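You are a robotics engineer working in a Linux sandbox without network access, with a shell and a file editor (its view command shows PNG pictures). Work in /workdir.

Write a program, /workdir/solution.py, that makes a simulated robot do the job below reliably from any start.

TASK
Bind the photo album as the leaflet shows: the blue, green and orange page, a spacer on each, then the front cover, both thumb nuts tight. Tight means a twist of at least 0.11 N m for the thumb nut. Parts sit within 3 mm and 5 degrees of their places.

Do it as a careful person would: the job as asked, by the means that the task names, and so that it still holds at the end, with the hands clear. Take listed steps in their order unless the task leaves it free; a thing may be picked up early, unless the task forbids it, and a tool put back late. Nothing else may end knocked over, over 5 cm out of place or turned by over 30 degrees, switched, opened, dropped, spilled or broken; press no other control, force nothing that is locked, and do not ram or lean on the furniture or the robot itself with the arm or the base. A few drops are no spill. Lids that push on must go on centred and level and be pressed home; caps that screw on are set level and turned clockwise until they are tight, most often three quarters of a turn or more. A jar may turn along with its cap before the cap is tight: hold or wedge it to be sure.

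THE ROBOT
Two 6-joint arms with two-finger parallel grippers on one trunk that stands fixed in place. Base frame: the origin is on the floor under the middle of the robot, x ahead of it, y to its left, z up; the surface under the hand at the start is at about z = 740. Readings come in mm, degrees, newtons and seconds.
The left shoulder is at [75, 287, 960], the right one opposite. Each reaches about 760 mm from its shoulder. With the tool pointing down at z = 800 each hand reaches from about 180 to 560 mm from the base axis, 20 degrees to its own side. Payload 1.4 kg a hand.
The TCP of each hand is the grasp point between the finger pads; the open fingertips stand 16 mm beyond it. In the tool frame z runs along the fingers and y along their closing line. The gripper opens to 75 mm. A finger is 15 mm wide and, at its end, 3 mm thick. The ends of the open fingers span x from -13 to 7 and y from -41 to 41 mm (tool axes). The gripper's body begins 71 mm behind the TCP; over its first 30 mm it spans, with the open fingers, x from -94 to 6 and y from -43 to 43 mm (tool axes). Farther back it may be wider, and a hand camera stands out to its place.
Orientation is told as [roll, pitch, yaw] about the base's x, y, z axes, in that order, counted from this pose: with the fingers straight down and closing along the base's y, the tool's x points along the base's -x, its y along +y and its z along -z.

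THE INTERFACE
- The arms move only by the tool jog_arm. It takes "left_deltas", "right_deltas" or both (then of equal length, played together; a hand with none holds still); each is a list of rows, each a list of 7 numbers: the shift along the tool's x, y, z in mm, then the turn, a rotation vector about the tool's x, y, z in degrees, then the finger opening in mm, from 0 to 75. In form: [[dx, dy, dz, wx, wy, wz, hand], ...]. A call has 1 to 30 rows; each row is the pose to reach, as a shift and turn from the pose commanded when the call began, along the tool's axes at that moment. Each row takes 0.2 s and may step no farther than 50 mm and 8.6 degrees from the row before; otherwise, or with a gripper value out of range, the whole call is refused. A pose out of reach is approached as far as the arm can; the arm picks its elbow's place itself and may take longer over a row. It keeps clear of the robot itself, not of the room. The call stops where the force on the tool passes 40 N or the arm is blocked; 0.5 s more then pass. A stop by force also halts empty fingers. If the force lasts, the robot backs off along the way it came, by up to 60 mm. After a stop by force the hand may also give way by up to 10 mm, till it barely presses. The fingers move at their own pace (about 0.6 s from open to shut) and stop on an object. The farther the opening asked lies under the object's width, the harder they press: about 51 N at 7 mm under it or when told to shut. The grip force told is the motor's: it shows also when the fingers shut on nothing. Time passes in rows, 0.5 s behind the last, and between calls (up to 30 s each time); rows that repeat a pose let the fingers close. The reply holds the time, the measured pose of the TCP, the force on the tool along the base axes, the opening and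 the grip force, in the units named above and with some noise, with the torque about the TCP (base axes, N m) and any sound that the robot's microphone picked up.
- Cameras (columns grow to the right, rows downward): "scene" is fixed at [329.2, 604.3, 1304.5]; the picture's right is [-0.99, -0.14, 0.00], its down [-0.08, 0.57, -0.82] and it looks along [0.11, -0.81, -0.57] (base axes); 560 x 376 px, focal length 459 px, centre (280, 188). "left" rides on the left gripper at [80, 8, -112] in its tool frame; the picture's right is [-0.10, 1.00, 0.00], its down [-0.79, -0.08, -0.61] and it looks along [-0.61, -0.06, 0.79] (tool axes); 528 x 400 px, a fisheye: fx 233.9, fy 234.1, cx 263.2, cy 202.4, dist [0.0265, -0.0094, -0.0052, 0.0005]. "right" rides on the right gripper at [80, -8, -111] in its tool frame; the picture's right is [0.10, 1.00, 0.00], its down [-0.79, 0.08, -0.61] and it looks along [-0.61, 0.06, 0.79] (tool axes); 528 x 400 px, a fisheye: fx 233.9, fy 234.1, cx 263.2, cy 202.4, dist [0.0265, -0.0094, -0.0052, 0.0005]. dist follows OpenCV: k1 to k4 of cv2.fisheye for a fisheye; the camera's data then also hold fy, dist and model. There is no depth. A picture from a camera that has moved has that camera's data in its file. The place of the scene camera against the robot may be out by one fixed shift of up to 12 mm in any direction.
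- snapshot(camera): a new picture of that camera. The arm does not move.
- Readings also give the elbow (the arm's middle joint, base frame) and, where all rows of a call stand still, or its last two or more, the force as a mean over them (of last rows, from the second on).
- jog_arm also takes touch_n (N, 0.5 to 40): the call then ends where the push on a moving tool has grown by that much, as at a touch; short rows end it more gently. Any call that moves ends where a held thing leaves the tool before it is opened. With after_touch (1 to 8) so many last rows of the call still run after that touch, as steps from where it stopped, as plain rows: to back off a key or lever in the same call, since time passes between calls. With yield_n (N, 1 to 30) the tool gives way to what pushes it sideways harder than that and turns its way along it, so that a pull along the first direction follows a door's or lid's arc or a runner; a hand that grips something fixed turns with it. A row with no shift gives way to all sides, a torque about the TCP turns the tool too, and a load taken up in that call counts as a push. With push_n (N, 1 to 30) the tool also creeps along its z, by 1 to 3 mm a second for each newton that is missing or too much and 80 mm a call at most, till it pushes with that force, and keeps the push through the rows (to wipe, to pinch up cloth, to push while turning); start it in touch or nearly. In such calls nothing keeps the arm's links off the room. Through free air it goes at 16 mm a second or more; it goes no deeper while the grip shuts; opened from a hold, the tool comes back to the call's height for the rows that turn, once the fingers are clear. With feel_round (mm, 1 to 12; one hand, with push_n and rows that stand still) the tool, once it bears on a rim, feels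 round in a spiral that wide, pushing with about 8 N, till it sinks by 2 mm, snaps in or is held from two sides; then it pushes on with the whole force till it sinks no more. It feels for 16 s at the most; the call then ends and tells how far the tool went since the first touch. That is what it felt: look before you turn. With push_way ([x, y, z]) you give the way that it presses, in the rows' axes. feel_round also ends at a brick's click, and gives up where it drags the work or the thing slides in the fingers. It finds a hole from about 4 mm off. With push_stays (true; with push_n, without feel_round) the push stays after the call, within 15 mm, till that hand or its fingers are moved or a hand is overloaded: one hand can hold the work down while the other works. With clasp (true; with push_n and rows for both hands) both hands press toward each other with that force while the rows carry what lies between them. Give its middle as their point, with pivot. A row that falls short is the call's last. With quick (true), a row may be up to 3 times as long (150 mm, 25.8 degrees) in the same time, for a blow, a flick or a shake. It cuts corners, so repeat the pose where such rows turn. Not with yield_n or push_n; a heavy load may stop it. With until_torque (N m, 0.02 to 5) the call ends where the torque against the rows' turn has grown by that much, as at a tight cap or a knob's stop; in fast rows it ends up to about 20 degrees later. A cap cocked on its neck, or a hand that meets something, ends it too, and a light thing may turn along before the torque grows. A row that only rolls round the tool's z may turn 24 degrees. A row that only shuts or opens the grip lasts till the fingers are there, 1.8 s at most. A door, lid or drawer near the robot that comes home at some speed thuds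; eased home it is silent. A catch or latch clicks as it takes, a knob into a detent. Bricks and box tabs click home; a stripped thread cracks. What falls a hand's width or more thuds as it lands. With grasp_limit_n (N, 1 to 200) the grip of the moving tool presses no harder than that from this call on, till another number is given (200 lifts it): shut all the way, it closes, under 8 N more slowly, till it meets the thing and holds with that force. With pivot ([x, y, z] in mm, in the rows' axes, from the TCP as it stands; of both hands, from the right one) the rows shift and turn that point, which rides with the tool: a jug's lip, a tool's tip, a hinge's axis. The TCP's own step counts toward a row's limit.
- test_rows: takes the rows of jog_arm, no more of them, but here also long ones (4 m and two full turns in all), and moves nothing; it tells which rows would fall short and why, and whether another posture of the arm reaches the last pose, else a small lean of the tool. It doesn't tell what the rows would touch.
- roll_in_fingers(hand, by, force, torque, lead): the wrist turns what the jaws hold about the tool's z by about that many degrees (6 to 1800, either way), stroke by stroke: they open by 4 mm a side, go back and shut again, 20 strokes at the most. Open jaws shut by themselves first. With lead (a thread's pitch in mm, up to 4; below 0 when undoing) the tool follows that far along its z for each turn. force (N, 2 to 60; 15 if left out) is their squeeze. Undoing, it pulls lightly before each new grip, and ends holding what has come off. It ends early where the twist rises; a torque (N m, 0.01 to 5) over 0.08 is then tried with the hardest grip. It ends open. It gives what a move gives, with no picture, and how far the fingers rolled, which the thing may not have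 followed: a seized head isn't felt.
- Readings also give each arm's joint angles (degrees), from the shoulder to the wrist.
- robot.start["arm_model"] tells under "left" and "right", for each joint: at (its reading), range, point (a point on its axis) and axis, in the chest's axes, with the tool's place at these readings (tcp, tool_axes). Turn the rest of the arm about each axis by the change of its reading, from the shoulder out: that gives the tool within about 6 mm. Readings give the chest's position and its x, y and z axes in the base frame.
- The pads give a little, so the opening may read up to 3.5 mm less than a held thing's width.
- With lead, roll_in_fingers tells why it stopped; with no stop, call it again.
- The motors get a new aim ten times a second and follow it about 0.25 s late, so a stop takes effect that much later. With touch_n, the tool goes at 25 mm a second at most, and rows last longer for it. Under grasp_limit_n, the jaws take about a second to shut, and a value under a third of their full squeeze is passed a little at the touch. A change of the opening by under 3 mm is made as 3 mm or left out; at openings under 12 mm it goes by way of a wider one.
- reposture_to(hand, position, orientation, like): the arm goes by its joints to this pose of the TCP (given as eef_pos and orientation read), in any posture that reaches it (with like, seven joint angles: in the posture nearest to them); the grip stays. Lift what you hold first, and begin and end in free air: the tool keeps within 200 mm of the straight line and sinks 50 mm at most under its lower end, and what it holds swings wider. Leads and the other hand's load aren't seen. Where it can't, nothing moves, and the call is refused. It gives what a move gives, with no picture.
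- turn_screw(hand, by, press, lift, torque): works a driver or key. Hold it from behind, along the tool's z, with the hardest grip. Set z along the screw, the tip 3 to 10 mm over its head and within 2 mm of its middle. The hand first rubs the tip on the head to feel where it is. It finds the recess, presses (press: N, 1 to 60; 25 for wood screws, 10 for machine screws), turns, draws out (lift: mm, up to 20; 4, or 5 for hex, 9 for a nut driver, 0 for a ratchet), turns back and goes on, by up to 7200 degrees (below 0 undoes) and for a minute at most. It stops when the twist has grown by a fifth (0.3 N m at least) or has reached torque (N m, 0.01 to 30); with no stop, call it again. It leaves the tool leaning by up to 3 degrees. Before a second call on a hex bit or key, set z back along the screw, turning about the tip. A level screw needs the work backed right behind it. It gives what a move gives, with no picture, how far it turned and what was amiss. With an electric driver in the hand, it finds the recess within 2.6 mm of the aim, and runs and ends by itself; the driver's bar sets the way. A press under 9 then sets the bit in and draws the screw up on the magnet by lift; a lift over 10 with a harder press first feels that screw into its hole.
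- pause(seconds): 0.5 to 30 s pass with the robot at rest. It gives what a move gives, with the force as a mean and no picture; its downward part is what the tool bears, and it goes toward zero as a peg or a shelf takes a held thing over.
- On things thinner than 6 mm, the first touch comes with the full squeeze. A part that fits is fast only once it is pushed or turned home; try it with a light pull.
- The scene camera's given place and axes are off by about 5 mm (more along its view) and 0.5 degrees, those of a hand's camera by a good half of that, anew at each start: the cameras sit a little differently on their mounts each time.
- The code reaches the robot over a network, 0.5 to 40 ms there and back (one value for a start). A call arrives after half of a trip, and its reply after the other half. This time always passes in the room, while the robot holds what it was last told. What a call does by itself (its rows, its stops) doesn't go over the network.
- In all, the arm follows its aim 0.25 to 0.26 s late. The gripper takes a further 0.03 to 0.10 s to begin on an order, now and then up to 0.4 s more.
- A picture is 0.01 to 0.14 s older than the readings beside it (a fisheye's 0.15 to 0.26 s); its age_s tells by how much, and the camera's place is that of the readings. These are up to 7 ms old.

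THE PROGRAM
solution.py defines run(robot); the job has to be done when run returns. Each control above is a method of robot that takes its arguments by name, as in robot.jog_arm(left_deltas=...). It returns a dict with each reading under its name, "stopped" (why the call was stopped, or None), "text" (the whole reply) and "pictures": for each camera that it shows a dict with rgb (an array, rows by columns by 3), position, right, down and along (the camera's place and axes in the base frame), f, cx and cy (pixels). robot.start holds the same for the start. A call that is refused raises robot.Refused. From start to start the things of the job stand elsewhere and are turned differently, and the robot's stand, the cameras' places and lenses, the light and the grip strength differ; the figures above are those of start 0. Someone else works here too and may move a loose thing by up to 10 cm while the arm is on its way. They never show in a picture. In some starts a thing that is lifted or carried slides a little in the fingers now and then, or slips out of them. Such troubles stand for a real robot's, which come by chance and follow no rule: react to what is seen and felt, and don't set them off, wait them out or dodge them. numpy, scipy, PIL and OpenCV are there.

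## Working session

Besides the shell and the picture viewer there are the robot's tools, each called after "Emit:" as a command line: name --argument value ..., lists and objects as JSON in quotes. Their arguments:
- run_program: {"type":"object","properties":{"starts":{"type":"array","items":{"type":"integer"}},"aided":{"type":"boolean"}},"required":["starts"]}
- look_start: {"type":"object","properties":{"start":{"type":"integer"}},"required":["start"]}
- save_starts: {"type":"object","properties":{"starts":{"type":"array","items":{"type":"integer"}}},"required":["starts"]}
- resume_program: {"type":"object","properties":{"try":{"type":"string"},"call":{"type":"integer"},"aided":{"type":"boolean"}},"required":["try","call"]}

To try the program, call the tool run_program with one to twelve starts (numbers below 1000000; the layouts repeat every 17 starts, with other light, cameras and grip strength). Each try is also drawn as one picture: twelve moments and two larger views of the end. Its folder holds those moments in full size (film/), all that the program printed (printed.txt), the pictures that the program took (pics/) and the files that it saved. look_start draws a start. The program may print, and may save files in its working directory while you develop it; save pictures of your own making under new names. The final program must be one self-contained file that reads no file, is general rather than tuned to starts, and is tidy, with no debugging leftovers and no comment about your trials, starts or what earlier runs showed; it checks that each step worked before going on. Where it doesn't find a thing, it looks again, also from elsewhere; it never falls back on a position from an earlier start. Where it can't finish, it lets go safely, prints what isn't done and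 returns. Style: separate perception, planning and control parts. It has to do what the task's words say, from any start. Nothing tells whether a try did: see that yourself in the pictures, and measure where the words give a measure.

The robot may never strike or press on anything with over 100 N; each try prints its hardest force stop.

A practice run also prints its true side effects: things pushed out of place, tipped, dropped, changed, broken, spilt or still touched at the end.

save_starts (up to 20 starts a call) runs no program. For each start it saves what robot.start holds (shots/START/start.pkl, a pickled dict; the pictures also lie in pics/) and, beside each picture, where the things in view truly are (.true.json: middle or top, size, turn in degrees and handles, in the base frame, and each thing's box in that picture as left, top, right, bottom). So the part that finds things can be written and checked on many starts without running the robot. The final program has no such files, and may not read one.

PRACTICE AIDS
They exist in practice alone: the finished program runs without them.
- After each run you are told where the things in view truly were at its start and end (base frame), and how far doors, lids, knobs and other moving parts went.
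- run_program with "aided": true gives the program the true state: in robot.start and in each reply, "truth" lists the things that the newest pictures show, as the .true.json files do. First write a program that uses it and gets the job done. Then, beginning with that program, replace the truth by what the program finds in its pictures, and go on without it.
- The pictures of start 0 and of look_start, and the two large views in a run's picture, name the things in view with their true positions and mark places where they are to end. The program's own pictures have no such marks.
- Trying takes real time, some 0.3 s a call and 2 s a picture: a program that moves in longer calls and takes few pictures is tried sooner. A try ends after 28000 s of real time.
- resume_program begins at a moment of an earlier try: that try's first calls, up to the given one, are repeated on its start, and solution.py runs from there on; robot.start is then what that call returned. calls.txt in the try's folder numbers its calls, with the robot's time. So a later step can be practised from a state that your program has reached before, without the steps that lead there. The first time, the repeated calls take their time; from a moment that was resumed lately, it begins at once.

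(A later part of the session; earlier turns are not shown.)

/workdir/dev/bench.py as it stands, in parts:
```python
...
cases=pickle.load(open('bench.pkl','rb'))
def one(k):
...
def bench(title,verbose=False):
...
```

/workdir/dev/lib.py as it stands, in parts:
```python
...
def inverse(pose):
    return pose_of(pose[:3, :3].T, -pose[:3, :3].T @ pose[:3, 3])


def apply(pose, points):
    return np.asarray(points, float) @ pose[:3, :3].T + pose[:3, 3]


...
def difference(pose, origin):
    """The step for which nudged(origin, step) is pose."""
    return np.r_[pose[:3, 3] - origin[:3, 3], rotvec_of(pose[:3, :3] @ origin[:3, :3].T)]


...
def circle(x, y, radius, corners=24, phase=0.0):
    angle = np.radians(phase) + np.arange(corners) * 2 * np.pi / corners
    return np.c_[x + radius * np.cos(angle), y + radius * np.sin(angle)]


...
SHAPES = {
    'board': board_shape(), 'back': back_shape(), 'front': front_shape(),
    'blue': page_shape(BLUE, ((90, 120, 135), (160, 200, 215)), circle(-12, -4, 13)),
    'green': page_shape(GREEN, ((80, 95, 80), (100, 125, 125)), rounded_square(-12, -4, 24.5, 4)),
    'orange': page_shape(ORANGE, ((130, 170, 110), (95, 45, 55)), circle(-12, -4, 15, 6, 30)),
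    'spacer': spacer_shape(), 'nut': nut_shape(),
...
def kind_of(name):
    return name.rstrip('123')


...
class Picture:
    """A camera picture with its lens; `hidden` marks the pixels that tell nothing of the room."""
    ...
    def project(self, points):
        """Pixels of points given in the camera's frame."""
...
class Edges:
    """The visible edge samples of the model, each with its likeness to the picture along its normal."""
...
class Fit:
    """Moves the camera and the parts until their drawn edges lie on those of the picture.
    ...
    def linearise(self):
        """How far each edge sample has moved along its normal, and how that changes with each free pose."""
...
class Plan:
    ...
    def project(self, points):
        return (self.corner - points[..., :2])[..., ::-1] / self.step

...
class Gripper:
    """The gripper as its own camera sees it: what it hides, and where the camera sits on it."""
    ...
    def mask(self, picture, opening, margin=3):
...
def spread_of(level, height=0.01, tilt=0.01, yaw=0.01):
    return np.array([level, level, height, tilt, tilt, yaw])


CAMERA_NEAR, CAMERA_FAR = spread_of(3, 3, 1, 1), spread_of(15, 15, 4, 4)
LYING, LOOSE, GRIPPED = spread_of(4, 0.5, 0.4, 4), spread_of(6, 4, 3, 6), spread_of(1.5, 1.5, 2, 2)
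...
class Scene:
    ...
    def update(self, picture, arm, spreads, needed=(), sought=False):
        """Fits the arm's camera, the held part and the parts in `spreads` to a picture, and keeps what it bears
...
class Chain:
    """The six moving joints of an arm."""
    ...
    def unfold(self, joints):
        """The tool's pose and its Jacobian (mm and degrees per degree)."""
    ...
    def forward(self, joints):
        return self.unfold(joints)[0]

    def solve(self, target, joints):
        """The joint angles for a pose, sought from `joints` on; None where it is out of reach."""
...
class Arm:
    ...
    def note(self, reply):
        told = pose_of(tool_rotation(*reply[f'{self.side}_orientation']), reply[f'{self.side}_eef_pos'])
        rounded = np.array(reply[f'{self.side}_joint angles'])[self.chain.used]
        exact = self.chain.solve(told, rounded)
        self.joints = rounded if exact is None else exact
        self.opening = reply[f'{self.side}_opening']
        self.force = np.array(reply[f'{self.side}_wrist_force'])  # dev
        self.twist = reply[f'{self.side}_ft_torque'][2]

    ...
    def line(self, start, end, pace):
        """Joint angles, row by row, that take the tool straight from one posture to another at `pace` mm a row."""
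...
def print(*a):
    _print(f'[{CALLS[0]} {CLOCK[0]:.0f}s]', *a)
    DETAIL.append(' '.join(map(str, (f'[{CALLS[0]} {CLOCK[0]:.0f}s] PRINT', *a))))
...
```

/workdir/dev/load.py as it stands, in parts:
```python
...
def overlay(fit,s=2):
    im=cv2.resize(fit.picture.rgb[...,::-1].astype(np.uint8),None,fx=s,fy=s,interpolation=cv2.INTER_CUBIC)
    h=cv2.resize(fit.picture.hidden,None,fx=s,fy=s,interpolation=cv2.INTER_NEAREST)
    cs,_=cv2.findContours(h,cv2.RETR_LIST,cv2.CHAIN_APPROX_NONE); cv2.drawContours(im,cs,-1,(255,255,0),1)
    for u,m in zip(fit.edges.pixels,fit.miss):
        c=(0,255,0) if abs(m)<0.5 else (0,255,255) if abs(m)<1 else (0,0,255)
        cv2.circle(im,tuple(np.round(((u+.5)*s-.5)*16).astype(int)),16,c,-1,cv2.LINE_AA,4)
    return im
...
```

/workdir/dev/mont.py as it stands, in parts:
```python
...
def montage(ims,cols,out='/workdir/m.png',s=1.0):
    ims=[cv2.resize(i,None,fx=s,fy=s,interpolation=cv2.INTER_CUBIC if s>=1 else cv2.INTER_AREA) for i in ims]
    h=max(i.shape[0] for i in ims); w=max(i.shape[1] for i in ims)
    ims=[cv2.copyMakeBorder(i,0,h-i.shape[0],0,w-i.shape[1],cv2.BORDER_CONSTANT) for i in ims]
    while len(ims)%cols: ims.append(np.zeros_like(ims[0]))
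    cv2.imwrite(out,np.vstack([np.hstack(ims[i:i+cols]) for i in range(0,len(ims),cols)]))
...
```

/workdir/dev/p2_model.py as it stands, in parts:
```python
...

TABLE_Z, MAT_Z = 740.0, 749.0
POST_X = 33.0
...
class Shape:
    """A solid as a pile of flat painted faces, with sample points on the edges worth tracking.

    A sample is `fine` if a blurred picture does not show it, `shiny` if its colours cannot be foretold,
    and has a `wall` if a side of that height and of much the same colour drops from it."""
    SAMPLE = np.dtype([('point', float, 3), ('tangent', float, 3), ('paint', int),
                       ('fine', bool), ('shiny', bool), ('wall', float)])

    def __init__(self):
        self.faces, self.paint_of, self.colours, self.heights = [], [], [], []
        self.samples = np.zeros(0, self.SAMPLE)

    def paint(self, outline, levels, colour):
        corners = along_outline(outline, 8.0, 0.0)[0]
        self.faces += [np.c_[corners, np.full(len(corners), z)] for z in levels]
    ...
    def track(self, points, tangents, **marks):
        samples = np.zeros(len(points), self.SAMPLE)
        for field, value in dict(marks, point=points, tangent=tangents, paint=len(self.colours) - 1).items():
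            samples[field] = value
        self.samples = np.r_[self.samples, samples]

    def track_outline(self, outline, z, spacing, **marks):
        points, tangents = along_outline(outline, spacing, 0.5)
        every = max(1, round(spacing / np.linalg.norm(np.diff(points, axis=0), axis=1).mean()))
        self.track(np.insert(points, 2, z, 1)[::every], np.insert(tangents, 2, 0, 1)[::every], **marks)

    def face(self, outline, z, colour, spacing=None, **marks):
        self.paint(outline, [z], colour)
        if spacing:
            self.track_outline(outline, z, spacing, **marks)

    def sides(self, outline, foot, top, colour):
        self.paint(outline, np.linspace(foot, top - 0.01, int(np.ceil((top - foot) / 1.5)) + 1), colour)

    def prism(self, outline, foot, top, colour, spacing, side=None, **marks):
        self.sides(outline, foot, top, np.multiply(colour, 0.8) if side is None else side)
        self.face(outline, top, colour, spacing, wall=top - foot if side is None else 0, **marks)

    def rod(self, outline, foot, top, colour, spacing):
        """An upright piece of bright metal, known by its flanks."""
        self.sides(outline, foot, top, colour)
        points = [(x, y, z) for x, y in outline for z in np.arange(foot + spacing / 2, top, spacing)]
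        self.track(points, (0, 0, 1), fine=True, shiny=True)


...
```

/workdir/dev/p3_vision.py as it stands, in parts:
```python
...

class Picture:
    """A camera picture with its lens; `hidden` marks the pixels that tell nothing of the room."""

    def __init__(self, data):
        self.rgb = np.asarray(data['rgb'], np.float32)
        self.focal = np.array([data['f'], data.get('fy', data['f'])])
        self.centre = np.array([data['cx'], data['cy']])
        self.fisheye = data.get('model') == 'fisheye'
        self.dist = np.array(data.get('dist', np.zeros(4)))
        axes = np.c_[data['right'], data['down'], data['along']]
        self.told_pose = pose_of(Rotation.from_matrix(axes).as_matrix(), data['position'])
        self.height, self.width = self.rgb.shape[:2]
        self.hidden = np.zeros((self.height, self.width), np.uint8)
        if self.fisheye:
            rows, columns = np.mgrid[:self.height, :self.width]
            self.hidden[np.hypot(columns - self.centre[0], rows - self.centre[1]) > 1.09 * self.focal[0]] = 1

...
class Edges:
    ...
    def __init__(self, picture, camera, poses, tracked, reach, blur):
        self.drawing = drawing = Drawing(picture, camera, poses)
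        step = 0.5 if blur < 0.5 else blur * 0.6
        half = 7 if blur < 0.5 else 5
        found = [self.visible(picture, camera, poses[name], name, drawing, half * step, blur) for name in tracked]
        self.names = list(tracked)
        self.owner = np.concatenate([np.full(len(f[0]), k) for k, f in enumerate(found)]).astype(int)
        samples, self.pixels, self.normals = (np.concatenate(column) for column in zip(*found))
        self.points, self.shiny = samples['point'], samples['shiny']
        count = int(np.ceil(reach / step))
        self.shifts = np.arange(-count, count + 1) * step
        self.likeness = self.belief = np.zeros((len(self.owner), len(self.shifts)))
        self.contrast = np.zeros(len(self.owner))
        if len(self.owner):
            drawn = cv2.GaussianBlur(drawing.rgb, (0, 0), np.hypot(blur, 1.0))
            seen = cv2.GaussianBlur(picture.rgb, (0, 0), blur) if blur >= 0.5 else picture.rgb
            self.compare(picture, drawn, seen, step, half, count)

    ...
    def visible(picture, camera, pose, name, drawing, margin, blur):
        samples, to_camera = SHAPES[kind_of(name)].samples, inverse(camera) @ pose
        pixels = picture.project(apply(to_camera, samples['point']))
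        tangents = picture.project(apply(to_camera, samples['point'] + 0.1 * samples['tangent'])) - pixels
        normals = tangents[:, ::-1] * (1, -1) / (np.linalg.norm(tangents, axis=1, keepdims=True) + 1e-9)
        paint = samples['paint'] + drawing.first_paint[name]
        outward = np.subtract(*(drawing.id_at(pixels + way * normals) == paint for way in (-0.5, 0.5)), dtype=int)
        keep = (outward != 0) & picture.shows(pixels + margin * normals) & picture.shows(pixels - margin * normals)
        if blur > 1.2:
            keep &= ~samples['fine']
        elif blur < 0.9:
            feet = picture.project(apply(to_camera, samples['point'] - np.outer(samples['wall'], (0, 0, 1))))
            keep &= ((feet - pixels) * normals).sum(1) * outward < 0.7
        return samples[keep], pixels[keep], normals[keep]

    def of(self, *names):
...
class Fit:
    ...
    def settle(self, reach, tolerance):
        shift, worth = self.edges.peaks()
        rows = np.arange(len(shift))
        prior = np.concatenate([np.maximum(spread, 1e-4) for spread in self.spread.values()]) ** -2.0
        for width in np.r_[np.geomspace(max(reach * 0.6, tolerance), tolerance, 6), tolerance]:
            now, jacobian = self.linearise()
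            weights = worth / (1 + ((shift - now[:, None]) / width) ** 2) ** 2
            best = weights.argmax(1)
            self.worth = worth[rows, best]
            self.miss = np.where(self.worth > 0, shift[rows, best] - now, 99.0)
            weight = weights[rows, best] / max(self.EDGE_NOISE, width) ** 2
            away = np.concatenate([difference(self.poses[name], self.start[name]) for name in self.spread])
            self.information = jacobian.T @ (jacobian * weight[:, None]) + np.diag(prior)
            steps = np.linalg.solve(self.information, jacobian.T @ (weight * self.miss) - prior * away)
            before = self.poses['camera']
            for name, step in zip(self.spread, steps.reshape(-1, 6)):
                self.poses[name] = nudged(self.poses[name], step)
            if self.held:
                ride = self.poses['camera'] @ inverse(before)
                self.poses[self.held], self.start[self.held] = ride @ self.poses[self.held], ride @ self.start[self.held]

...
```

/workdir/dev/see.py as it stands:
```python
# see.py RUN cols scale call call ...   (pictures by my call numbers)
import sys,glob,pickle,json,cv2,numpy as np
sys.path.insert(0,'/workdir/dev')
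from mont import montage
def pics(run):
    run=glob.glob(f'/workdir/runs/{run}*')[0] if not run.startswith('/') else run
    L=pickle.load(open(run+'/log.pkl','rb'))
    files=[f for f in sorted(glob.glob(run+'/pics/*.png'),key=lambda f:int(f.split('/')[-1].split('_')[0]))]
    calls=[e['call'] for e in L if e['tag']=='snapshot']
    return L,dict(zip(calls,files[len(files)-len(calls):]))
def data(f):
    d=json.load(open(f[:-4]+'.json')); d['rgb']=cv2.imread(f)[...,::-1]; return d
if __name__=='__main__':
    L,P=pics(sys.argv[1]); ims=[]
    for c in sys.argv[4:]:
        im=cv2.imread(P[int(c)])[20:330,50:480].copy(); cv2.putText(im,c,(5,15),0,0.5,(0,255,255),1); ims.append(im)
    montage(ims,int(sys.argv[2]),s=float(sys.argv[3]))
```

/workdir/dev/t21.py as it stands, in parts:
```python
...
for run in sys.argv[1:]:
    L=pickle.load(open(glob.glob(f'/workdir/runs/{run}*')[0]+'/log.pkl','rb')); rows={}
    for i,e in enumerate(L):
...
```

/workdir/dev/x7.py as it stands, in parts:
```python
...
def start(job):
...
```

```bash
cd /workdir/dev; python - <<'E'
s=open('p2_model.py').read()
s=s.replace('''        self.sides(outline, foot, top, np.multiply(colour, 0.8) if side is None else side)
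        self.face(outline, top, colour, spacing, wall=top - foot if side is None else 0, **marks)
''','''        self.sides(outline, foot, top, np.multiply(colour, 0.8) if side is None else side)
        if spacing and side is None and FEET:
            self.track_outline(outline, foot, spacing, wall=foot - top, fine=True)
        self.face(outline, top, colour, spacing, wall=top - foot if side is None else 0, **marks)
''')
s=s.replace("TABLE_Z, MAT_Z =","FEET=True\nTABLE_Z, MAT_Z =")
s=s.replace("('fine', bool), ('shiny', bool), ('wall', float)])","('fine', bool), ('shiny', bool), ('wall', float), ('length', float)])")
s=s.replace("np.insert(tangents, 2, 0, 1)[::every], **marks)","np.insert(tangents, 2, 0, 1)[::every], length=spacing, **marks)")
s=s.replace("self.track(points, (0, 0, 1), fine=True, shiny=True)","self.track(points, (0, 0, 1), length=spacing, fine=True, shiny=True)")
open('p2_model.py','w').write(s)
s=open('p3_vision.py').read()
s=s.replace('''            keep &= ((feet - pixels) * normals).sum(1) * outward < 0.7
        return samples[keep], pixels[keep], normals[keep]
''','''            breadth = ((feet - pixels) * normals).sum(1) * outward
            keep &= np.where(samples['wall'] < 0, breadth < -WIDE_WALL, breadth < 0.7)
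        else:
            keep &= samples['wall'] >= 0
        share = np.minimum(1, np.linalg.norm(tangents, axis=1) * 10 * samples['length'] / SHARE)
        return samples[keep], pixels[keep], normals[keep], share[keep]
''')
s=s.replace("samples, self.pixels, self.normals = (np","samples, self.pixels, self.normals, self.share = (np")
s=s.replace("weight = weights[rows, best] / max","weight = weights[rows, best] * self.edges.share / max")
s=s.replace("class Picture:","WIDE_WALL=2.5; SHARE=0.01; FOV=1.09\nclass Picture:").replace("> 1.09 * self.focal[0]","> FOV * self.focal[0]")
open('p3_vision.py','w').write(s)
E
cat > t31.py <<'E'
from bench import *
for ww,sh,fov in ((99,.01,1.09),(2.5,.01,1.09),(1.5,.01,1.09),(99,4,1.09),(2.5,4,1.09),(2.5,8,1.09),(2.5,4,1.14)):
    lib.WIDE_WALL,lib.SHARE,lib.FOV=ww,sh,fov
    bench(f'{ww} {sh} {fov}')
E
export OMP_NUM_THREADS=1 OPENBLAS_NUM_THREADS=1; time python t31.py
```

```text
[0 0s] 99 0.01 1.09   pages [0.02 0.04 0.35] [0.26 0.48 0.47] front [-0.45  0.92  1.3 ] [0.32 0.82 0.88] spacer [ 0.12 -0.14 -0.31] [0.48 0.38 0.43] nut [0.2  0.52 0.47] [0.51 0.3  0.45] room 0.65
[0 0s] 2.5 0.01 1.09  pages [-0.02  0.04  0.36] [0.26 0.47 0.47] front [-0.33  0.72  1.02] [0.32 0.69 0.75] spacer [ 0.26 -0.18 -0.39] [0.45 0.36 0.42] nut [0.18 0.36 0.45] [0.51 0.35 0.45] room 0.638
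[0 0s] 1.5 0.01 1.09  pages [-0.03  0.02  0.37] [0.25 0.47 0.46] front [-0.35  0.68  1.  ] [0.29 0.64 0.71] spacer [ 0.23 -0.2  -0.36] [0.44 0.37 0.42] nut [0.13 0.36 0.48] [0.5  0.38 0.45] room 0.611
[0 0s] 99 4 1.09      pages [0.04 0.04 0.33] [0.26 0.46 0.47] front [-0.45  0.85  1.26] [0.32 0.78 0.94] spacer [ 0.12 -0.13 -0.35] [0.48 0.38 0.43] nut [0.22 0.38 0.49] [0.51 0.31 0.49] room 0.649
[0 0s] 2.5 4 1.09     pages [0.01 0.03 0.34] [0.26 0.44 0.46] front [-0.28  0.66  0.91] [0.32 0.67 0.74] spacer [ 0.26 -0.14 -0.41] [0.45 0.37 0.43] nut [0.2  0.23 0.45] [0.51 0.39 0.49] room 0.637
[0 0s] 2.5 8 1.09     pages [0.02 0.1  0.36] [0.26 0.42 0.45] front [-0.1   0.65  0.74] [0.34 0.64 0.59] spacer [ 0.22 -0.11 -0.34] [0.43 0.35 0.44] nut [0.18 0.25 0.4 ] [0.52 0.37 0.53] room 0.634
[0 0s] 2.5 4 1.14     pages [0.01 0.02 0.32] [0.25 0.44 0.46] front [-0.27  0.63  0.92] [0.29 0.65 0.72] spacer [ 0.26 -0.14 -0.4 ] [0.46 0.37 0.43] nut [0.18 0.2  0.42] [0.51 0.4  0.5 ] room 0.636
real	1m28.856s
user	2m51.991s
sys	0m1.340s
```

```bash
cd /workdir/dev; sed -i 's/WIDE_WALL=2.5; SHARE=0.01; FOV=1.09/WIDE_WALL=2.0; SHARE=8; FOV=1.09/' p3_vision.py; cat > t32.py <<'E'
from bench import *
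ks=[k for k,c in enumerate(cases) if c['key'][0]=='front']
for k in ks:
    r,f=one(k); print(k,cases[k]['run'],r,cases[k]['true'][:3,3])
r,f=one(ks[3]); 
montage([overlay(f,3)[:800]],1)
E
export OMP_NUM_THREADS=1 OPENBLAS_NUM_THREADS=1; time python t32.py
```

```text
[0 0s] 18 102 [ -0.21  -0.28   0.67   0.63 249.     0.57   0.25   0.34   0.36] [-70.    7.   58.5]
[0 0s] 19 102 [  0.08   0.     0.69   0.61 250.     0.56   0.24   0.32   0.37] [-70.   9.  52.]
[0 0s] 20 102 [ -0.15  -0.29   0.17   0.59 250.     0.55   0.24   0.33   0.35] [-69.   10.   53.5]
[0 0s] 48 105 [  0.07   1.11   0.74   0.54 248.     0.56   0.25   0.51   0.43] [-73.    4.   53.5]
[0 0s] 49 105 [  0.2    0.44   0.83   0.56 250.     0.55   0.23   0.43   0.35] [-69.   6.  51.]
[0 0s] 50 105 [  0.3    1.18   1.33   0.54 246.     0.54   0.3    0.6    0.46] [-70.   7.  51.]
[0 0s] 68 109 [ -0.1    0.73   0.37   0.58 241.     0.48   0.23   0.39   0.41] [-69.   7.  59.]
[0 0s] 69 109 [ -0.82   1.52   1.84   0.59 229.     0.51   0.21   0.47   0.44] [-68.   9.  50.]
[0 0s] 70 109 [ -0.38   0.67  -0.23   0.58 241.     0.49   0.23   0.42   0.41] [-68.    9.   55.5]
real	0m3.192s
user	0m3.151s
sys	0m0.092s
```

View /workdir/m.png

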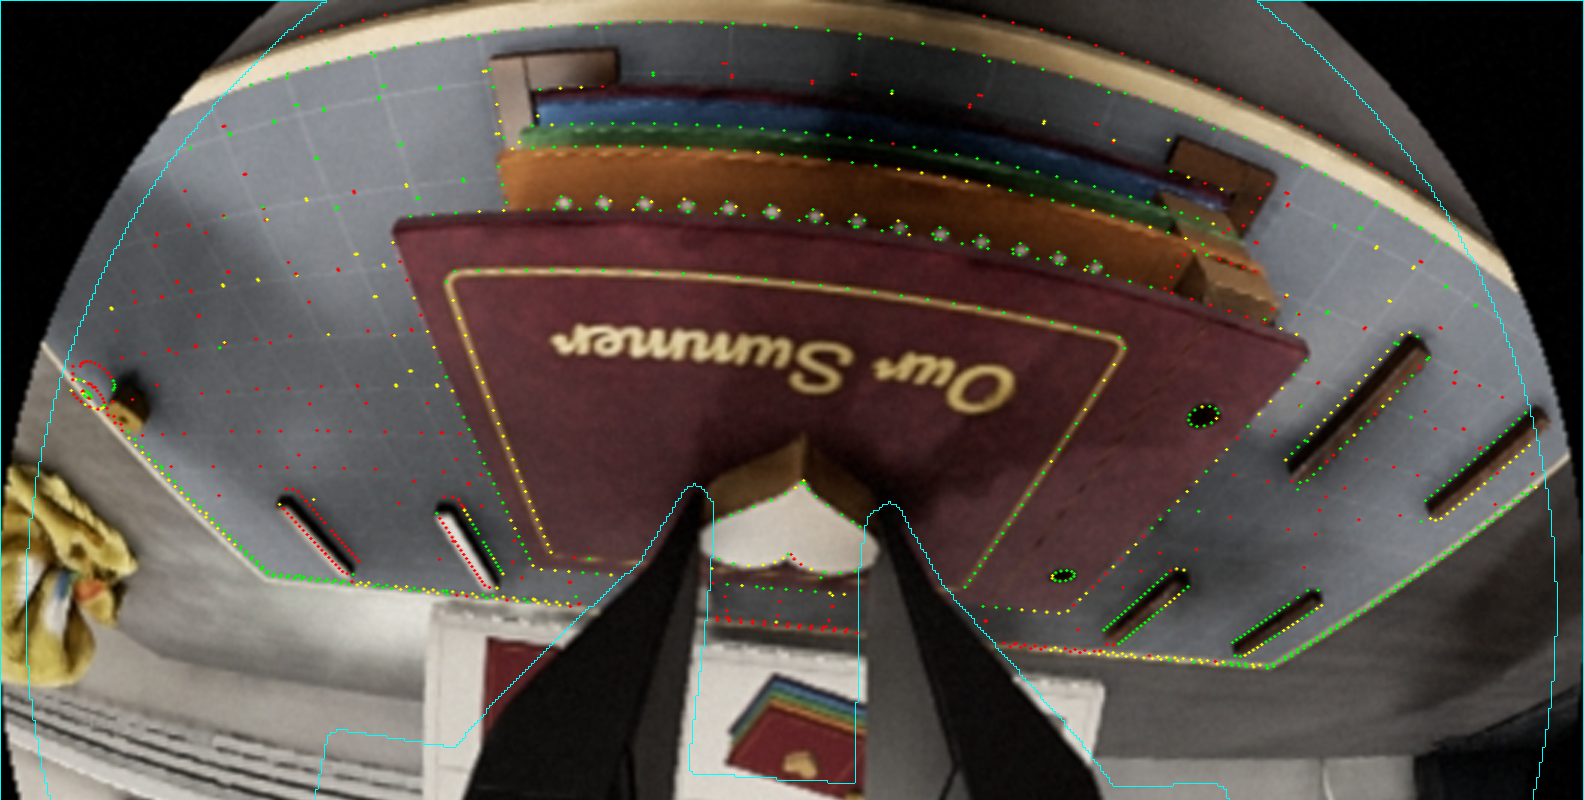

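```bash
cd /workdir/dev; cat > t33.py <<'E'
from bench import *
def lens(k):
    r,f=one(k); now,J=f.linearise(); E=f.edges; pic=f.picture
    u=E.pixels-pic.centre; n=E.normals; rr=(u**2).sum(1)/pic.focal[0]**2
    K=np.c_[u[:,0]*n[:,0]/100,u[:,1]*n[:,1]/100,n,(u*n).sum(1)*rr/100]
    w=f.worth/(1+(f.miss/0.8)**2)**2*E.share
    prior=np.concatenate([np.maximum(s,1e-4) for s in f.spread.values()])**-2.
    A=J.T@(J*w[:,None])+np.diag(prior); B=J.T@(K*w[:,None]); m=np.where(f.worth>0,f.miss,0)
    away=np.concatenate([difference(f.poses.get(n_,f.camera),f.start[n_]) for n_ in f.spread])
    S=K.T@(K*w[:,None])-B.T@np.linalg.solve(A,B)
    g=K.T@(w*m)-B.T@np.linalg.solve(A,J.T@(w*m)-prior*away)
    return S,g
if __name__=='__main__':
    with mp.Pool(2) as p: R=p.map(lens,range(len(cases)))
    G={}
    for c,r in zip(cases,R): G.setdefault((c['run'],c['key'][1]),[]).append(r)
    for k,v in G.items():
        S=sum(x[0] for x in v); g=sum(x[1] for x in v)
        print(k,len(v),'fx% fy% cx cy k%',np.linalg.solve(S,g),np.sqrt(np.diag(np.linalg.inv(S))))
    for c in cases[::24]:
        d=data(c['file']); print({k:v for k,v in d.items() if k in('f','fy','cx','cy','dist')})
E
export OMP_NUM_THREADS=1 OPENBLAS_NUM_THREADS=1; time python t33.py
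```

```text
multiprocessing.pool.RemoteTraceback: 
"""
Traceback (most recent call last):
  File "/workdir/dev/t33.py", line 3, in lens
    r,f=one(k); now,J=f.linearise(); E=f.edges; pic=f.picture
                      ~~~~~~~~~~~^^
  File "/workdir/dev/lib.py", line 505, in linearise
    now = self.offsets(world)
  File "/workdir/dev/lib.py", line 497, in offsets
    pixels = self.picture.project(apply(inverse(self.poses['camera']), world))
                                                ~~~~~~~~~~^^^^^^^^^^
KeyError: 'camera'
"""

The above exception was the direct cause of the following exception:

Traceback (most recent call last):
  File "/workdir/dev/t33.py", line 14, in <module>
    with mp.Pool(2) as p: R=p.map(lens,range(len(cases)))
                            ~~~~~^^^^^^^^^^^^^^^^^^^^^^^^
KeyError: 'camera'

real	0m1.821s
user	0m2.714s
sys	0m0.158s
```

```bash
cd /workdir/dev; sed -i "s/r,f=one(k); now,J/r,f=one(k); f.poses['camera']=f.camera; now,J/" t33.py; export OMP_NUM_THREADS=1 OPENBLAS_NUM_THREADS=1; time python t33.py
```

```text
[0 0s] ('102', 'r') 21 fx% fy% cx cy k% [ 0.23  0.4   0.13  0.13 -0.08] [0.14 0.22 0.38 0.21 0.09]
[0 0s] ('102', 'l') 6 fx% fy% cx cy k% [-0.11 -0.09  0.04  0.08  0.09] [0.24 0.43 0.67 0.4  0.16]
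[0 0s] ('105', 'l') 21 fx% fy% cx cy k% [0.02 0.01 0.05 0.43 0.02] [0.14 0.21 0.36 0.21 0.09]
[0 0s] ('105', 'r') 3 fx% fy% cx cy k% [-0.37 -1.05 -0.32 -0.54  0.08] [0.34 0.62 1.08 0.66 0.23]
[0 0s] ('109', 'l') 26 fx% fy% cx cy k% [ 0.3   0.35 -0.04  0.43 -0.1 ] [0.12 0.18 0.31 0.18 0.07]
[0 0s] ('109', 'r') 3 fx% fy% cx cy k% [-0.06 -0.15 -0.08  0.13  0.12] [0.37 0.72 1.15 0.64 0.26]
[0 0s] ('110', 'l') 16 fx% fy% cx cy k% [0.1  0.17 0.   0.61 0.01] [0.16 0.24 0.41 0.23 0.1 ]
[0 0s] {'f': 233.9, 'cx': 263.2, 'cy': 202.4, 'fy': 234.1, 'dist': [0.0265, -0.0094, -0.0052, 0.0005]}
[0 0s] {'f': 233.9, 'cx': 263.2, 'cy': 202.4, 'fy': 234.1, 'dist': [0.0265, -0.0094, -0.0052, 0.0005]}
[0 0s] {'f': 233.9, 'cx': 263.2, 'cy': 202.4, 'fy': 234.1, 'dist': [0.0265, -0.0094, -0.0052, 0.0005]}
[0 0s] {'f': 233.9, 'cx': 263.2, 'cy': 202.4, 'fy': 234.1, 'dist': [0.0265, -0.0094, -0.0052, 0.0005]}
real	0m14.186s
user	0m25.829s
sys	0m0.513s
```

```bash
cd /workdir/dev; cat > t34.py <<'E'
from ana import *
import lib, multiprocessing as mp
looks=[]
for run in sys.argv[1:]:
    L,P=pics(run); last=None
    for i,e in enumerate(L):
        if e['tag']=='look' and e['room'][1]>0.5:
            if last is None or np.abs(e['joints']-last).max()>4:
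                looks.append((e,P[e['call']])); last=e['joints']
keys={}; index={}
for kind,sh in SHAPES.items():
    idx=[]; 
    for s in sh.samples:
        if abs(s['tangent'][2])>.5: idx.append((-1,-1)); continue
        ang=int(round(np.degrees(np.arctan2(s['tangent'][1],s['tangent'][0]))/90))%4
        idx.append((keys.setdefault((kind,int(s['paint']),'xlo xhi'.split()[0] if 0 else ('ylo','xhi','yhi','xlo')[ang]),len(keys)),keys.setdefault((kind,int(s['paint']),'z'),len(keys))))
    index[kind]={(*s['point'],*s['tangent']):i for s,i in zip(sh.samples,idx)}
N=len(keys)
old=Edges.visible
def vis(picture,camera,pose,name,*a):
    out=old(picture,camera,pose,name,*a); GOT[name]=out[0]; return out
GOT={}; Edges.visible=staticmethod(vis)
def one(k):
    e,file=looks[k]; pic=Picture(data(file)); Gripper(e['mount']).mask(pic,e['opening'])
    spread={'camera':CAMERA_NEAR}
    for n in e['poses']:
        if n!='board': spread[n]=GRIPPED if n==e['held'] else spread_of(1.5,.1,.1,1)
    f=Fit(pic,e['camera'],e['poses'],spread,Fit.MEDIUM,held=e['held']); f.poses['camera']=f.camera
    now,J=f.linearise(); E=f.edges; K=np.zeros((len(now),N)); row=0
    for n in E.names:
        S=GOT[n]
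        if not len(S): continue
        w0=apply(f.poses[n],S['point']); out=np.c_[S['tangent'][:,1],-S['tangent'][:,0],0*S['wall']]@f.poses[n][:3,:3].T
        pr=lambda w:pic.project(apply(inverse(f.camera),w)); nn=E.normals[row:row+len(S)]
        go=((pr(w0+.01*out)-pr(w0))*nn).sum(1)*100; gz=((pr(w0+(0,0,.01))-pr(w0))*nn).sum(1)*100
        for j,s in enumerate(S):
            a,b=index[kind_of(n)][(*s['point'],*s['tangent'])]
            if a>=0: K[row+j,a]=go[j]; K[row+j,b]=gz[j]
        row+=len(S)
    w=f.worth/(1+(f.miss/1.2)**2)**2*E.share
    prior=np.concatenate([np.maximum(s,1e-4) for s in f.spread.values()])**-2.
    A=J.T@(J*w[:,None])+np.diag(prior); B=J.T@(K*w[:,None]); m=np.where(f.worth>0,f.miss,0)
    return K.T@(K*w[:,None])-B.T@np.linalg.solve(A,B), K.T@(w*m)-B.T@np.linalg.solve(A,J.T@(w*m))
if __name__=='__main__':
    cv2.setNumThreads(0); print(len(looks))
    S=np.zeros((N,N)); g=np.zeros(N)
    with mp.Pool(2) as p:
        for a,b in p.imap(one,range(len(looks))): S+=a; g+=b
    prior=np.array([ (0.15 if k[2]=='z' else 0.3) for k in keys])**-2.
    C=np.linalg.inv(S+np.diag(prior)); x=C@g; sd=np.sqrt(np.diag(C))
    rows={}
    for k,i in keys.items(): rows.setdefault(k[:2],{})[k[2]]=(x[i],sd[i])
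    for (kind,paint),v in rows.items():
        sh=SHAPES[kind]; face=[f for f,p in zip(sh.faces,sh.paint_of) if p==paint][-1]
        if max(abs(a[0]) for a in v.values())>0.25 and not (kind=='board' and 3<=paint<=36):
            print(kind,paint,face.min(0)[:2],face.max(0),' '.join(f'{k}:{v[k][0]:+.2f}' for k in ('xlo','xhi','ylo','yhi','z') if k in v))
    print('grid x',np.array([(rows['board',p]['xhi'][0]-rows['board',p]['xlo'][0])/2 for p in range(3,14)]))
    print('grid y',np.array([(rows['board',p]['yhi'][0]-rows['board',p]['ylo'][0])/2 for p in range(14,37)]))
    print('grid z',np.array([rows['board',p]['z'][0] for p in range(3,37)]))
E
export OMP_NUM_THREADS=1 OPENBLAS_NUM_THREADS=1; time python t34.py 014_start102 014_start105 014_start109 014_start110 | cut -c8-
```

```text
274
board 0 [-145. -310.] [145.   310.    -1.01] xlo:-0.80 xhi:+0.00 ylo:+0.01 yhi:+0.00 z:+0.38
board 38 [-133.5  -73.5] [-107.5  -47.5    3. ] xlo:+0.33 xhi:-0.02 ylo:+0.21 yhi:+0.10 z:+0.03
board 40 [-133.5   67.5] [-107.5   93.5    3. ] xlo:+0.09 xhi:-0.32 ylo:-0.31 yhi:-0.14 z:+0.05
board 46 [43. 46.] [113.  54.   7.] xlo:-0.00 xhi:-0.29 ylo:-0.19 yhi:-0.16 z:-0.13
board 47 [ 43. -39.] [113.   -31.     6.99] xlo:-0.02 xhi:+0.00 ylo:-0.45 yhi:+0.18 z:+0.17
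board 48 [ 43. -39.] [113. -31.   7.] xlo:+0.00 xhi:-0.28 ylo:-0.13 yhi:-0.17 z:-0.20
board 50 [ 43. 251.] [113. 259.   7.] xlo:-0.00 xhi:-0.09 ylo:-0.04 yhi:-0.14 z:-0.26
board 54 [-107.  251.] [-37. 259.   7.] xlo:+0.08 xhi:-0.29 ylo:+0.00 yhi:-0.06 z:-0.24
board 56 [-107.  166.] [-37. 174.   7.] xlo:+0.01 xhi:-0.31 ylo:-0.03 yhi:-0.18 z:-0.22
board 57 [  43. -144.] [ 113.   -136.      6.99] xlo:-0.03 xhi:+0.00 ylo:-0.05 yhi:+0.25 z:-0.06
board 59 [  43. -229.] [ 113.   -221.      6.99] xlo:-0.01 xhi:-0.00 ylo:+0.05 yhi:+0.32 z:-0.16
front 0 [-55. -75.] [55.   75.    3.99] xlo:-0.04 xhi:-0.29 ylo:+0.02 yhi:-0.10 z:-0.03
front 1 [-55. -75.] [55. 75.  4.] xlo:-0.04 xhi:+0.05 ylo:-0.15 yhi:+0.09 z:-0.26
front 4 [-46.5  -67.95] [46.5  40.55  4.02] xlo:+0.35 xhi:+0.18 ylo:+0.08 yhi:+0.16 z:+0.22
front 7 [-11.69 -27.  ] [22.63 11.   15.  ] xlo:+0.17 xhi:+0.33 ylo:+0.20 yhi:+0.11 z:+0.06
blue 26 [-25. -17.] [ 1.  9. 12.] xlo:+0.30 xhi:+0.00 ylo:+0.15 yhi:+0.13 z:-0.19
green 23 [  3.9  -65.35] [48.1  -3.05  3.02] xlo:-0.12 xhi:-0.04 ylo:-0.32 yhi:-0.18 z:+0.06
orange 0 [-53. -73.] [53.   73.    2.99] xlo:+0.03 xhi:-0.00 ylo:-0.28 yhi:-0.02 z:+0.00
orange 21 [9.4  3.95] [43.6  44.05  3.02] xlo:-0.29 xhi:+0.28 ylo:-0.06 yhi:+0.02 z:+0.15
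orange 23 [  3.9  -65.35] [48.1  -3.05  3.02] xlo:-0.39 xhi:-0.39 ylo:-0.31 yhi:-0.24 z:-0.06
orange 26 [-24.99 -19.  ] [ 0.99 11.   12.  ] xlo:-0.26 xhi:-0.19 ylo:-0.20 yhi:-0.23 z:-0.32
grid x [-0.13 -0.19 -0.09  0.02 -0.23 -0.15  0.02 -0.2  -0.06  0.03  0.02]
grid y [-0.17 -0.41 -0.2  -0.2   0.06  0.08  0.32 -0.   -0.02  0.18  0.06 -0.23 -0.02 -0.01  0.1   0.13 -0.24  0.01 -0.12  0.2   0.14 -0.08  0.03]
grid z [ 0.14  0.09  0.05  0.01 -0.01 -0.05 -0.    0.03  0.08  0.09 -0.02  0.08 -0.03  0.02 -0.08 -0.03  0.03  0.05  0.02  0.13  0.07  0.03  0.01 -0.   -0.03 -0.   -0.05 -0.06
-0.1   0.05  0.02 -0.02 -0.03]
real	0m49.697s
user	1m21.384s
sys	0m3.566s
```

```bash
cd /workdir/dev; cat > t35.py <<'E'
from ana import *
st=pickle.load(open(glob.glob('/workdir/shots/0/start.pkl')[0],'rb'))
X=[];Y=[]
for run in ('014_start102','014_start105','014_start109','014_start110'):
    d=f'/workdir/runs/{run}'; L=pickle.load(open(d+'/log.pkl','rb'))
    S=pickle.load(open(sorted(glob.glob(d+'/state*.pkl'))[0],'rb')); ch={}
    for a in S['arms']:
        c=Chain.__new__(Chain); vars(c).update(a['chain']); ch[a['side']]=c
    prev=None
    for e in L:
        if e['tag']!='jog': continue
        r=e['reply']; s=e['side']; tool,J=ch[s].unfold(e['joints'])
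        F=np.array(r[s+'_wrist_force']); T=np.array(r[s+'_ft_torque'])
        tau=np.degrees(J[:3].T@F)/1000+J[3:].T@T
        X.append(e['aim']-e['joints']); Y.append(np.r_[tau,F,T]) 
X=np.array(X);Y=np.array(Y)
for j in range(6):
    m=np.abs(X[:,j])<8
    A=np.c_[X[m,j],np.ones(m.sum())]; p=np.linalg.lstsq(A,Y[m,j],rcond=None)[0]
    q=np.linalg.lstsq(np.c_[Y[m,j],np.ones(m.sum())],X[m,j],rcond=None)[0]
    print(j,'Nm/deg',p.round(3),1/q[0],'corr',np.corrcoef(X[m,j],Y[m,j])[0,1].round(2),'sd',X[m,j].std().round(2),(Y[m,j]-A@p).std().round(3))
im=np.full((600,1500,3),255,np.uint8)
for j in range(6):
    ox,oy=250+500*(j%3),150+300*(j//3); sx=200/np.percentile(np.abs(X[:,j]),99.5); sy=130/np.percentile(np.abs(Y[:,j]),99.5)
    cv2.line(im,(ox-220,oy),(ox+220,oy),(200,200,200)); cv2.line(im,(ox,oy-140),(ox,oy+140),(200,200,200))
    for x,y in zip(X[:,j],Y[:,j]): cv2.circle(im,(int(ox+x*sx),int(oy-y*sy)),1,(200,0,0),-1)
    cv2.putText(im,f'j{j} x+-{200/sx:.2f} y+-{130/sy:.2f}',(ox-220,oy-120),0,.5,(0,0,0))
cv2.imwrite('/workdir/m.png',im)
E
python t35.py
```

```text
[0 0s] 0 Nm/deg [-0.02  0.03] -22.038821363825416 corr -0.03 sd 0.34 0.245
[0 0s] 1 Nm/deg [-0.37 -0.  ] -3.1407030986176108 corr -0.34 sd 0.55 0.558
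[0 0s] 2 Nm/deg [-0.11  0.02] -4.438403590563924 corr -0.15 sd 0.69 0.47
[0 0s] 3 Nm/deg [-0.04  0.04] -3.157976645948008 corr -0.11 sd 0.86 0.286
[0 0s] 4 Nm/deg [-0.04 -0.02] -1.9536897704279148 corr -0.15 sd 0.35 0.099
[0 0s] 5 Nm/deg [-0.04 -0.01] -0.33279177078281 corr -0.35 sd 0.48 0.052
```

View /workdir/m.png

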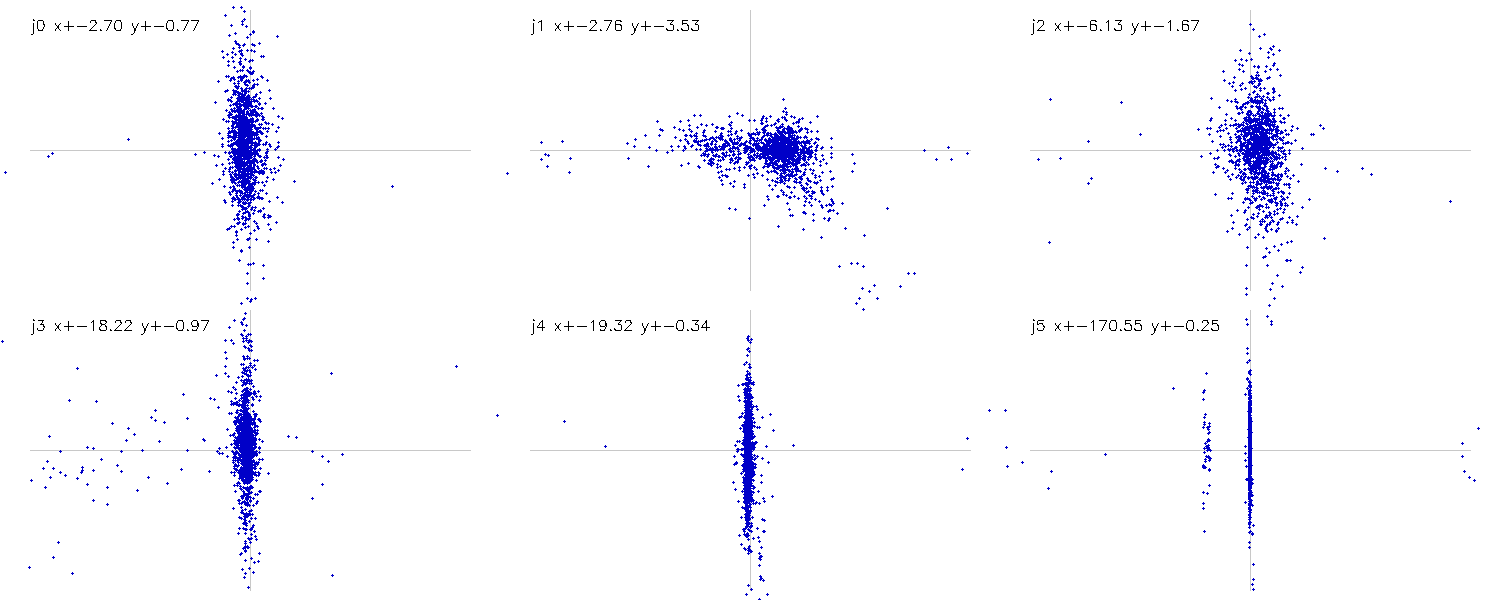

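```bash
cd /workdir/dev; cat > t36.py <<'E'
from ana import *
for run in ('014_start102','014_start105','014_start109','014_start110'):
    d=f'/workdir/runs/{run}'; L=pickle.load(open(d+'/log.pkl','rb'))
    S=pickle.load(open(sorted(glob.glob(d+'/state*.pkl'))[0],'rb')); ch={}
    for a in S['arms']:
        c=Chain.__new__(Chain); vars(c).update(a['chain']); ch[a['side']]=c
    held=None; n=0
    for e in L:
        if e['tag']=='look': held=e['held']
        if e['tag']!='jog': continue
        r=e['reply']; s=e['side']; tool,J=ch[s].unfold(e['joints'])
        F=np.array(r[s+'_wrist_force']); T=np.array(r[s+'_ft_torque'])
        if F[2]>4.2 and held and n<14:
            n+=1
            tau=np.degrees(J[:3].T@F)/1000+J[3:].T@T
            print(run[-3:],e['call'],held.ljust(7),'F',F,'T',T,'tau',tau[1:5],'lag',(e['aim']-e['joints']),'d',difference(tool,ch[s].forward(e['aim']))[:3])
E
python t36.py | cut -c8-
```

```text
102 99 green   F [ 0.5 -1.1  4.8] T [0.39 0.11 0.03] tau [-2.14 -1.32 -0.08  0.14] lag [ 0.03  1.32  0.6  -1.46 -0.08  0.02] d [ 0.74 -0.1  13.26]
102 163 orange  F [-0.9 -1.2  4.4] T [ 0.33 -0.19  0.08] tau [-2.08 -1.13 -0.03  0.1 ] lag [-0.04  0.4   2.27 -2.73 -0.1  -0.03] d [ 0.67 -0.82 13.03]
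105 46 blue    F [-0.9 -0.4  4.4] T [0.3  0.03 0.05] tau [-1.44 -0.72  0.16  0.11] lag [ 0.1   1.27  1.15 -2.01 -0.07  0.05] d [ 2.61 -0.62 12.31]
105 98 green   F [-1.3  0.1  4.5] T [ 0.28 -0.07  0.05] tau [-1.5  -0.54  0.34  0.16] lag [ 0.07  1.06  1.02 -1.72 -0.27  0.06] d [ 2.36  0.08 11.05]
105 200 spacer3 F [-0.6  0.1  5.1] T [ 0.05 -0.16  0.  ] tau [-1.92 -1.05 -0.02  0.06] lag [-0.14  1.08  0.83 -1.49 -0.5   0.1 ] d [ 2.08 -0.26  9.94]
105 202 spacer3 F [-0.5 -0.5  4.3] T [ 0.01 -0.1   0.  ] tau [-1.64 -0.96 -0.06 -0.08] lag [-0.14  1.09  0.83 -1.5  -0.5   0.1 ] d [ 2.08 -0.26 10.04]
105 230 spacer3 F [-0.5  0.8  8.2] T [ 0.03 -0.27  0.  ] tau [-3.15 -1.51  0.31  0.08] lag [ 0.    1.24  1.62 -2.91 -0.09  0.16] d [ 1.01  0.02 15.44]
105 234 spacer3 F [ 0.  -0.1  4.4] T [ 0.04 -0.13 -0.04] tau [-1.74 -0.94  0.07  0.  ] lag [-0.29  0.88  0.86 -1.41 -0.8   0.01] d [ 1.77 -0.29  9.28]
105 246 spacer3 F [ 1.2 -0.4  5.3] T [ 0.01  0.   -0.03] tau [-2.17 -1.42 -0.08 -0.06] lag [-0.23  0.74  1.15 -1.52 -0.85 -0.07] d [ 3.03 -0.26  9.29]
105 291 front   F [-1.  -0.5  4.7] T [0.28 0.05 0.09] tau [-2.38 -1.25 -0.17 -0.19] lag [-0.    0.99  0.76 -1.04  0.15  0.29] d [ 1.16  1.73 11.49]
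109 140 orange  F [ 0.3 -0.1  4.5] T [ 0.25 -0.15  0.04] tau [-1.73 -1.02  0.04  0.12] lag [-0.04  1.21  0.87 -1.71 -0.18 -0.15] d [ 1.52 -0.4  11.51]
109 167 spacer3 F [-2.5  0.9  8.9] T [ 0.04  0.4  -0.01] tau [-2.32 -0.82  0.43  0.02] lag [-0.04  1.58  0.84 -1.97 -0.34  0.08] d [ 2.37  0.06 11.18]
109 169 spacer3 F [-2.6  0.9  4.7] T [-0.03  0.12 -0.07] tau [-1.12 -0.    0.43 -0.02] lag [-0.15  0.86  0.07 -0.71 -0.1   0.25] d [-0.25 -0.42  4.76]
109 171 spacer3 F [-4.1  0.4 12.7] T [ 0.01  0.49 -0.01] tau [-3.36 -1.19  0.55 -0.13] lag [-0.14  2.27  1.16 -3.05 -0.15 -0.02] d [ 1.87 -1.12 15.4 ]
109 175 spacer3 F [-3.4  1.  13.4] T [0.03 0.45 0.04] tau [-3.71 -1.58  0.38  0.06] lag [-0.26  2.08  1.56 -3.58 -0.39  0.03] d [ 1.93 -1.15 15.41]
109 179 spacer3 F [-3.3  0.3 12.3] T [0.05 0.46 0.04] tau [-3.36 -1.42  0.38 -0.06] lag [-0.09  2.19  1.24 -3.2  -0.13 -0.03] d [ 1.71 -0.78 15.08]
109 462 nut1    F [ 0.2 -1.6  4.3] T [ 0.04 -0.04  0.01] tau [-1.5  -0.99  0.04 -0.26] lag [ 0.01  1.13  0.51 -1.02 -0.39 -0.04] d [2.1  0.61 8.58]
109 521 nut1    F [-0.1 -0.7  4.6] T [-0.01  0.   -0.03] tau [-1.5  -0.83  0.2  -0.19] lag [-0.    0.99  0.75 -1.34 -0.24 -0.1 ] d [1.78 0.16 8.9 ]
109 529 nut1    F [ 0.1 -0.5  4.7] T [-0.01 -0.01  0.  ] tau [-1.56 -0.91  0.16 -0.15] lag [-0.04  1.    0.68 -1.21 -0.3   0.05] d [1.9  0.18 8.62]
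109 543 nut1    F [-0.6  0.8  4.7] T [-0.01  0.01  0.  ] tau [-1.4  -0.53  0.42  0.02] lag [-0.1   1.14  0.7  -1.23 -0.36 -0.31] d [ 2.24 -0.41  9.48]
109 584 nut1    F [ 0.1 -0.4  4.4] T [-0.01 -0.01 -0.02] tau [-1.45 -0.84  0.16 -0.13] lag [-0.18  1.15  0.59 -0.96 -0.33 -0.14] d [ 2.53 -0.93  8.94]
109 734 nut2    F [ 0.3 -0.5  4.7] T [-0.01  0.01  0.  ] tau [-1.86 -1.12  0.01 -0.11] lag [ 0.02  1.1   0.41 -0.97 -0.27 -0.3 ] d [1.36 0.37 9.25]
109 740 nut2    F [-0.9  0.1  4.6] T [0.01 0.01 0.01] tau [-1.63 -0.65  0.33 -0.04] lag [-0.04  1.11  0.57 -1.08 -0.27 -0.25] d [ 1.73 -0.09  9.89]
```

```bash
cd /workdir/runs; for r in 102 105 109 110; do echo == $r; grep -E "\] (in |=====|CAUGHT|PRINT)" 014_start$r/detail.txt | awk -F'[][ ]' '$2<300' | sed -E 's/^\[[0-9]+ [0-9]+s\] //; s/ +/ /g' | awk '{ if ($1=="=====") printf "\n%s ", $NF; else if ($1=="CAUGHT") printf " C%s(%s)", $2, $(NF); else if ($2=="after") printf " W(%s %s %s %s)", $4,$5,$6,$7; else if ($1=="in") printf " in(%s %s %s %s)", $2,$3,$4,$5; else printf " PRINT" }' | cut -c1-260; echo; done
```

```text
== 102

kit 
hand 
hand 
blue  in([ 1.41 -0.19 -0.04) W([ 0.4 0.87 -2.72)
spacer1  in([ 0.18 -0.1 -3.72) C1(31.68])
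green  in([-0.17 0.83 -4.84 -0.17) C1(22.19])
spacer2  in([-0.12 0.19 -4.9 -0.12) C1(21.92])
orange  in([-0.19 0.49 -4.54 -0.19) C1(13.51])
spacer3  in([ 0.05 -0.18 -2.95) C1(10.34])
front  in([-0.62 0.02 -4.13 -0.62) C1(2.44])
nut1  in([-0.38 1.12 -3.3 ])
nut1 

== 105

kit 
hand 
hand 
blue  in([ 0.22 1.1 -4.89) C1(36.32])
spacer1  in([ 0.91 0.48 -4.54)
green  in([ 0.69 0.91 -3.99) C1(24.48])
spacer2  PRINT
spacer2  in([-0.1 0.08 -0.41 -0.1) W([-0.65 0.55 -4.09 -0.65) C1(21.73])
orange  in([-0.45 1.56 -2.09 -0.45) C1(])
spacer3 
spacer3  in([ 0.45 0.48 -0.95) W([-0.39 1.2 -3.11 -0.39) PRINT
spacer3  in([-0.76 1.05 -1.72 -0.77) C1(16.29]) C2(6.75]) C3(4.28]) C4(4.34]) PRINT
spacer3 
front  in([ 1.15 0.09 1.63) W([4.66 1.95 1.88 4.65) in([1.5 1.63 1.66 1.5) W([3.44 0.72 1.92 3.44) in([ 0.4 -0.21 1.61) W([2.65 2.11 1.89 2.65)

== 109

kit 
hand 
hand 
blue  in([-0.22 0.71 -3.98 -0.22)
spacer1  in([ 0.3 -0.35 -4.43)
green  in([ 0.5 0.3 -3.18) C1(24.55])
spacer2  in([-0.5 0.56 -5.27 -0.5)
orange  in([-0.52 0.07 -4.52 -0.52) C1(10.79])
spacer3  in([ 0.03 1.21 -5.16) C1(12.48]) C2(12.15]) C3(]) C4(7.71])
front  in([ 1.01 -0.2 0.58) W([ 1.01 -0.43 0.53) in([0.72 0.69 0.72 0.72) W([1.56 1.8 1.17 1.55) in([0.46 0.09 0.77 0.45) W([2.45 1.55 1.1 2.45) in([0.77 2.1 0.95 0.77) W([3.88 1.55 0.82 3.88) PRINT
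front  in([1.19 0.81 0.67 1.19) W([2.32 0.78 0.6 2.32) in([0.56 0.7 0.87 0.56) W([2.72 2.36 0.99 2.72) in([1.49 1.47 0.94 1.49) W([1.39 2.18 0.94 1.39)

== 110

kit 
hand 
hand 
blue  in([-0.64 0.25 -5.24 -0.65)
spacer1  in([ 0.14 0.51 -4.73)
green  in([-0.56 0.61 -5.44 -0.56)
spacer2  in([-0.52 -0.24 -4.44 -0.52)
orange  in([ 0.75 0.55 -4.65)
spacer3 
spacer3  in([-0.14 0.54 -5.75 -0.14)
front 
front  PRINT
front  PRINT
front  PRINT
front  PRINT
front  PRINT
front  PRINT
front  PRINT
front  PRINT
front  PRINT PRINT
```

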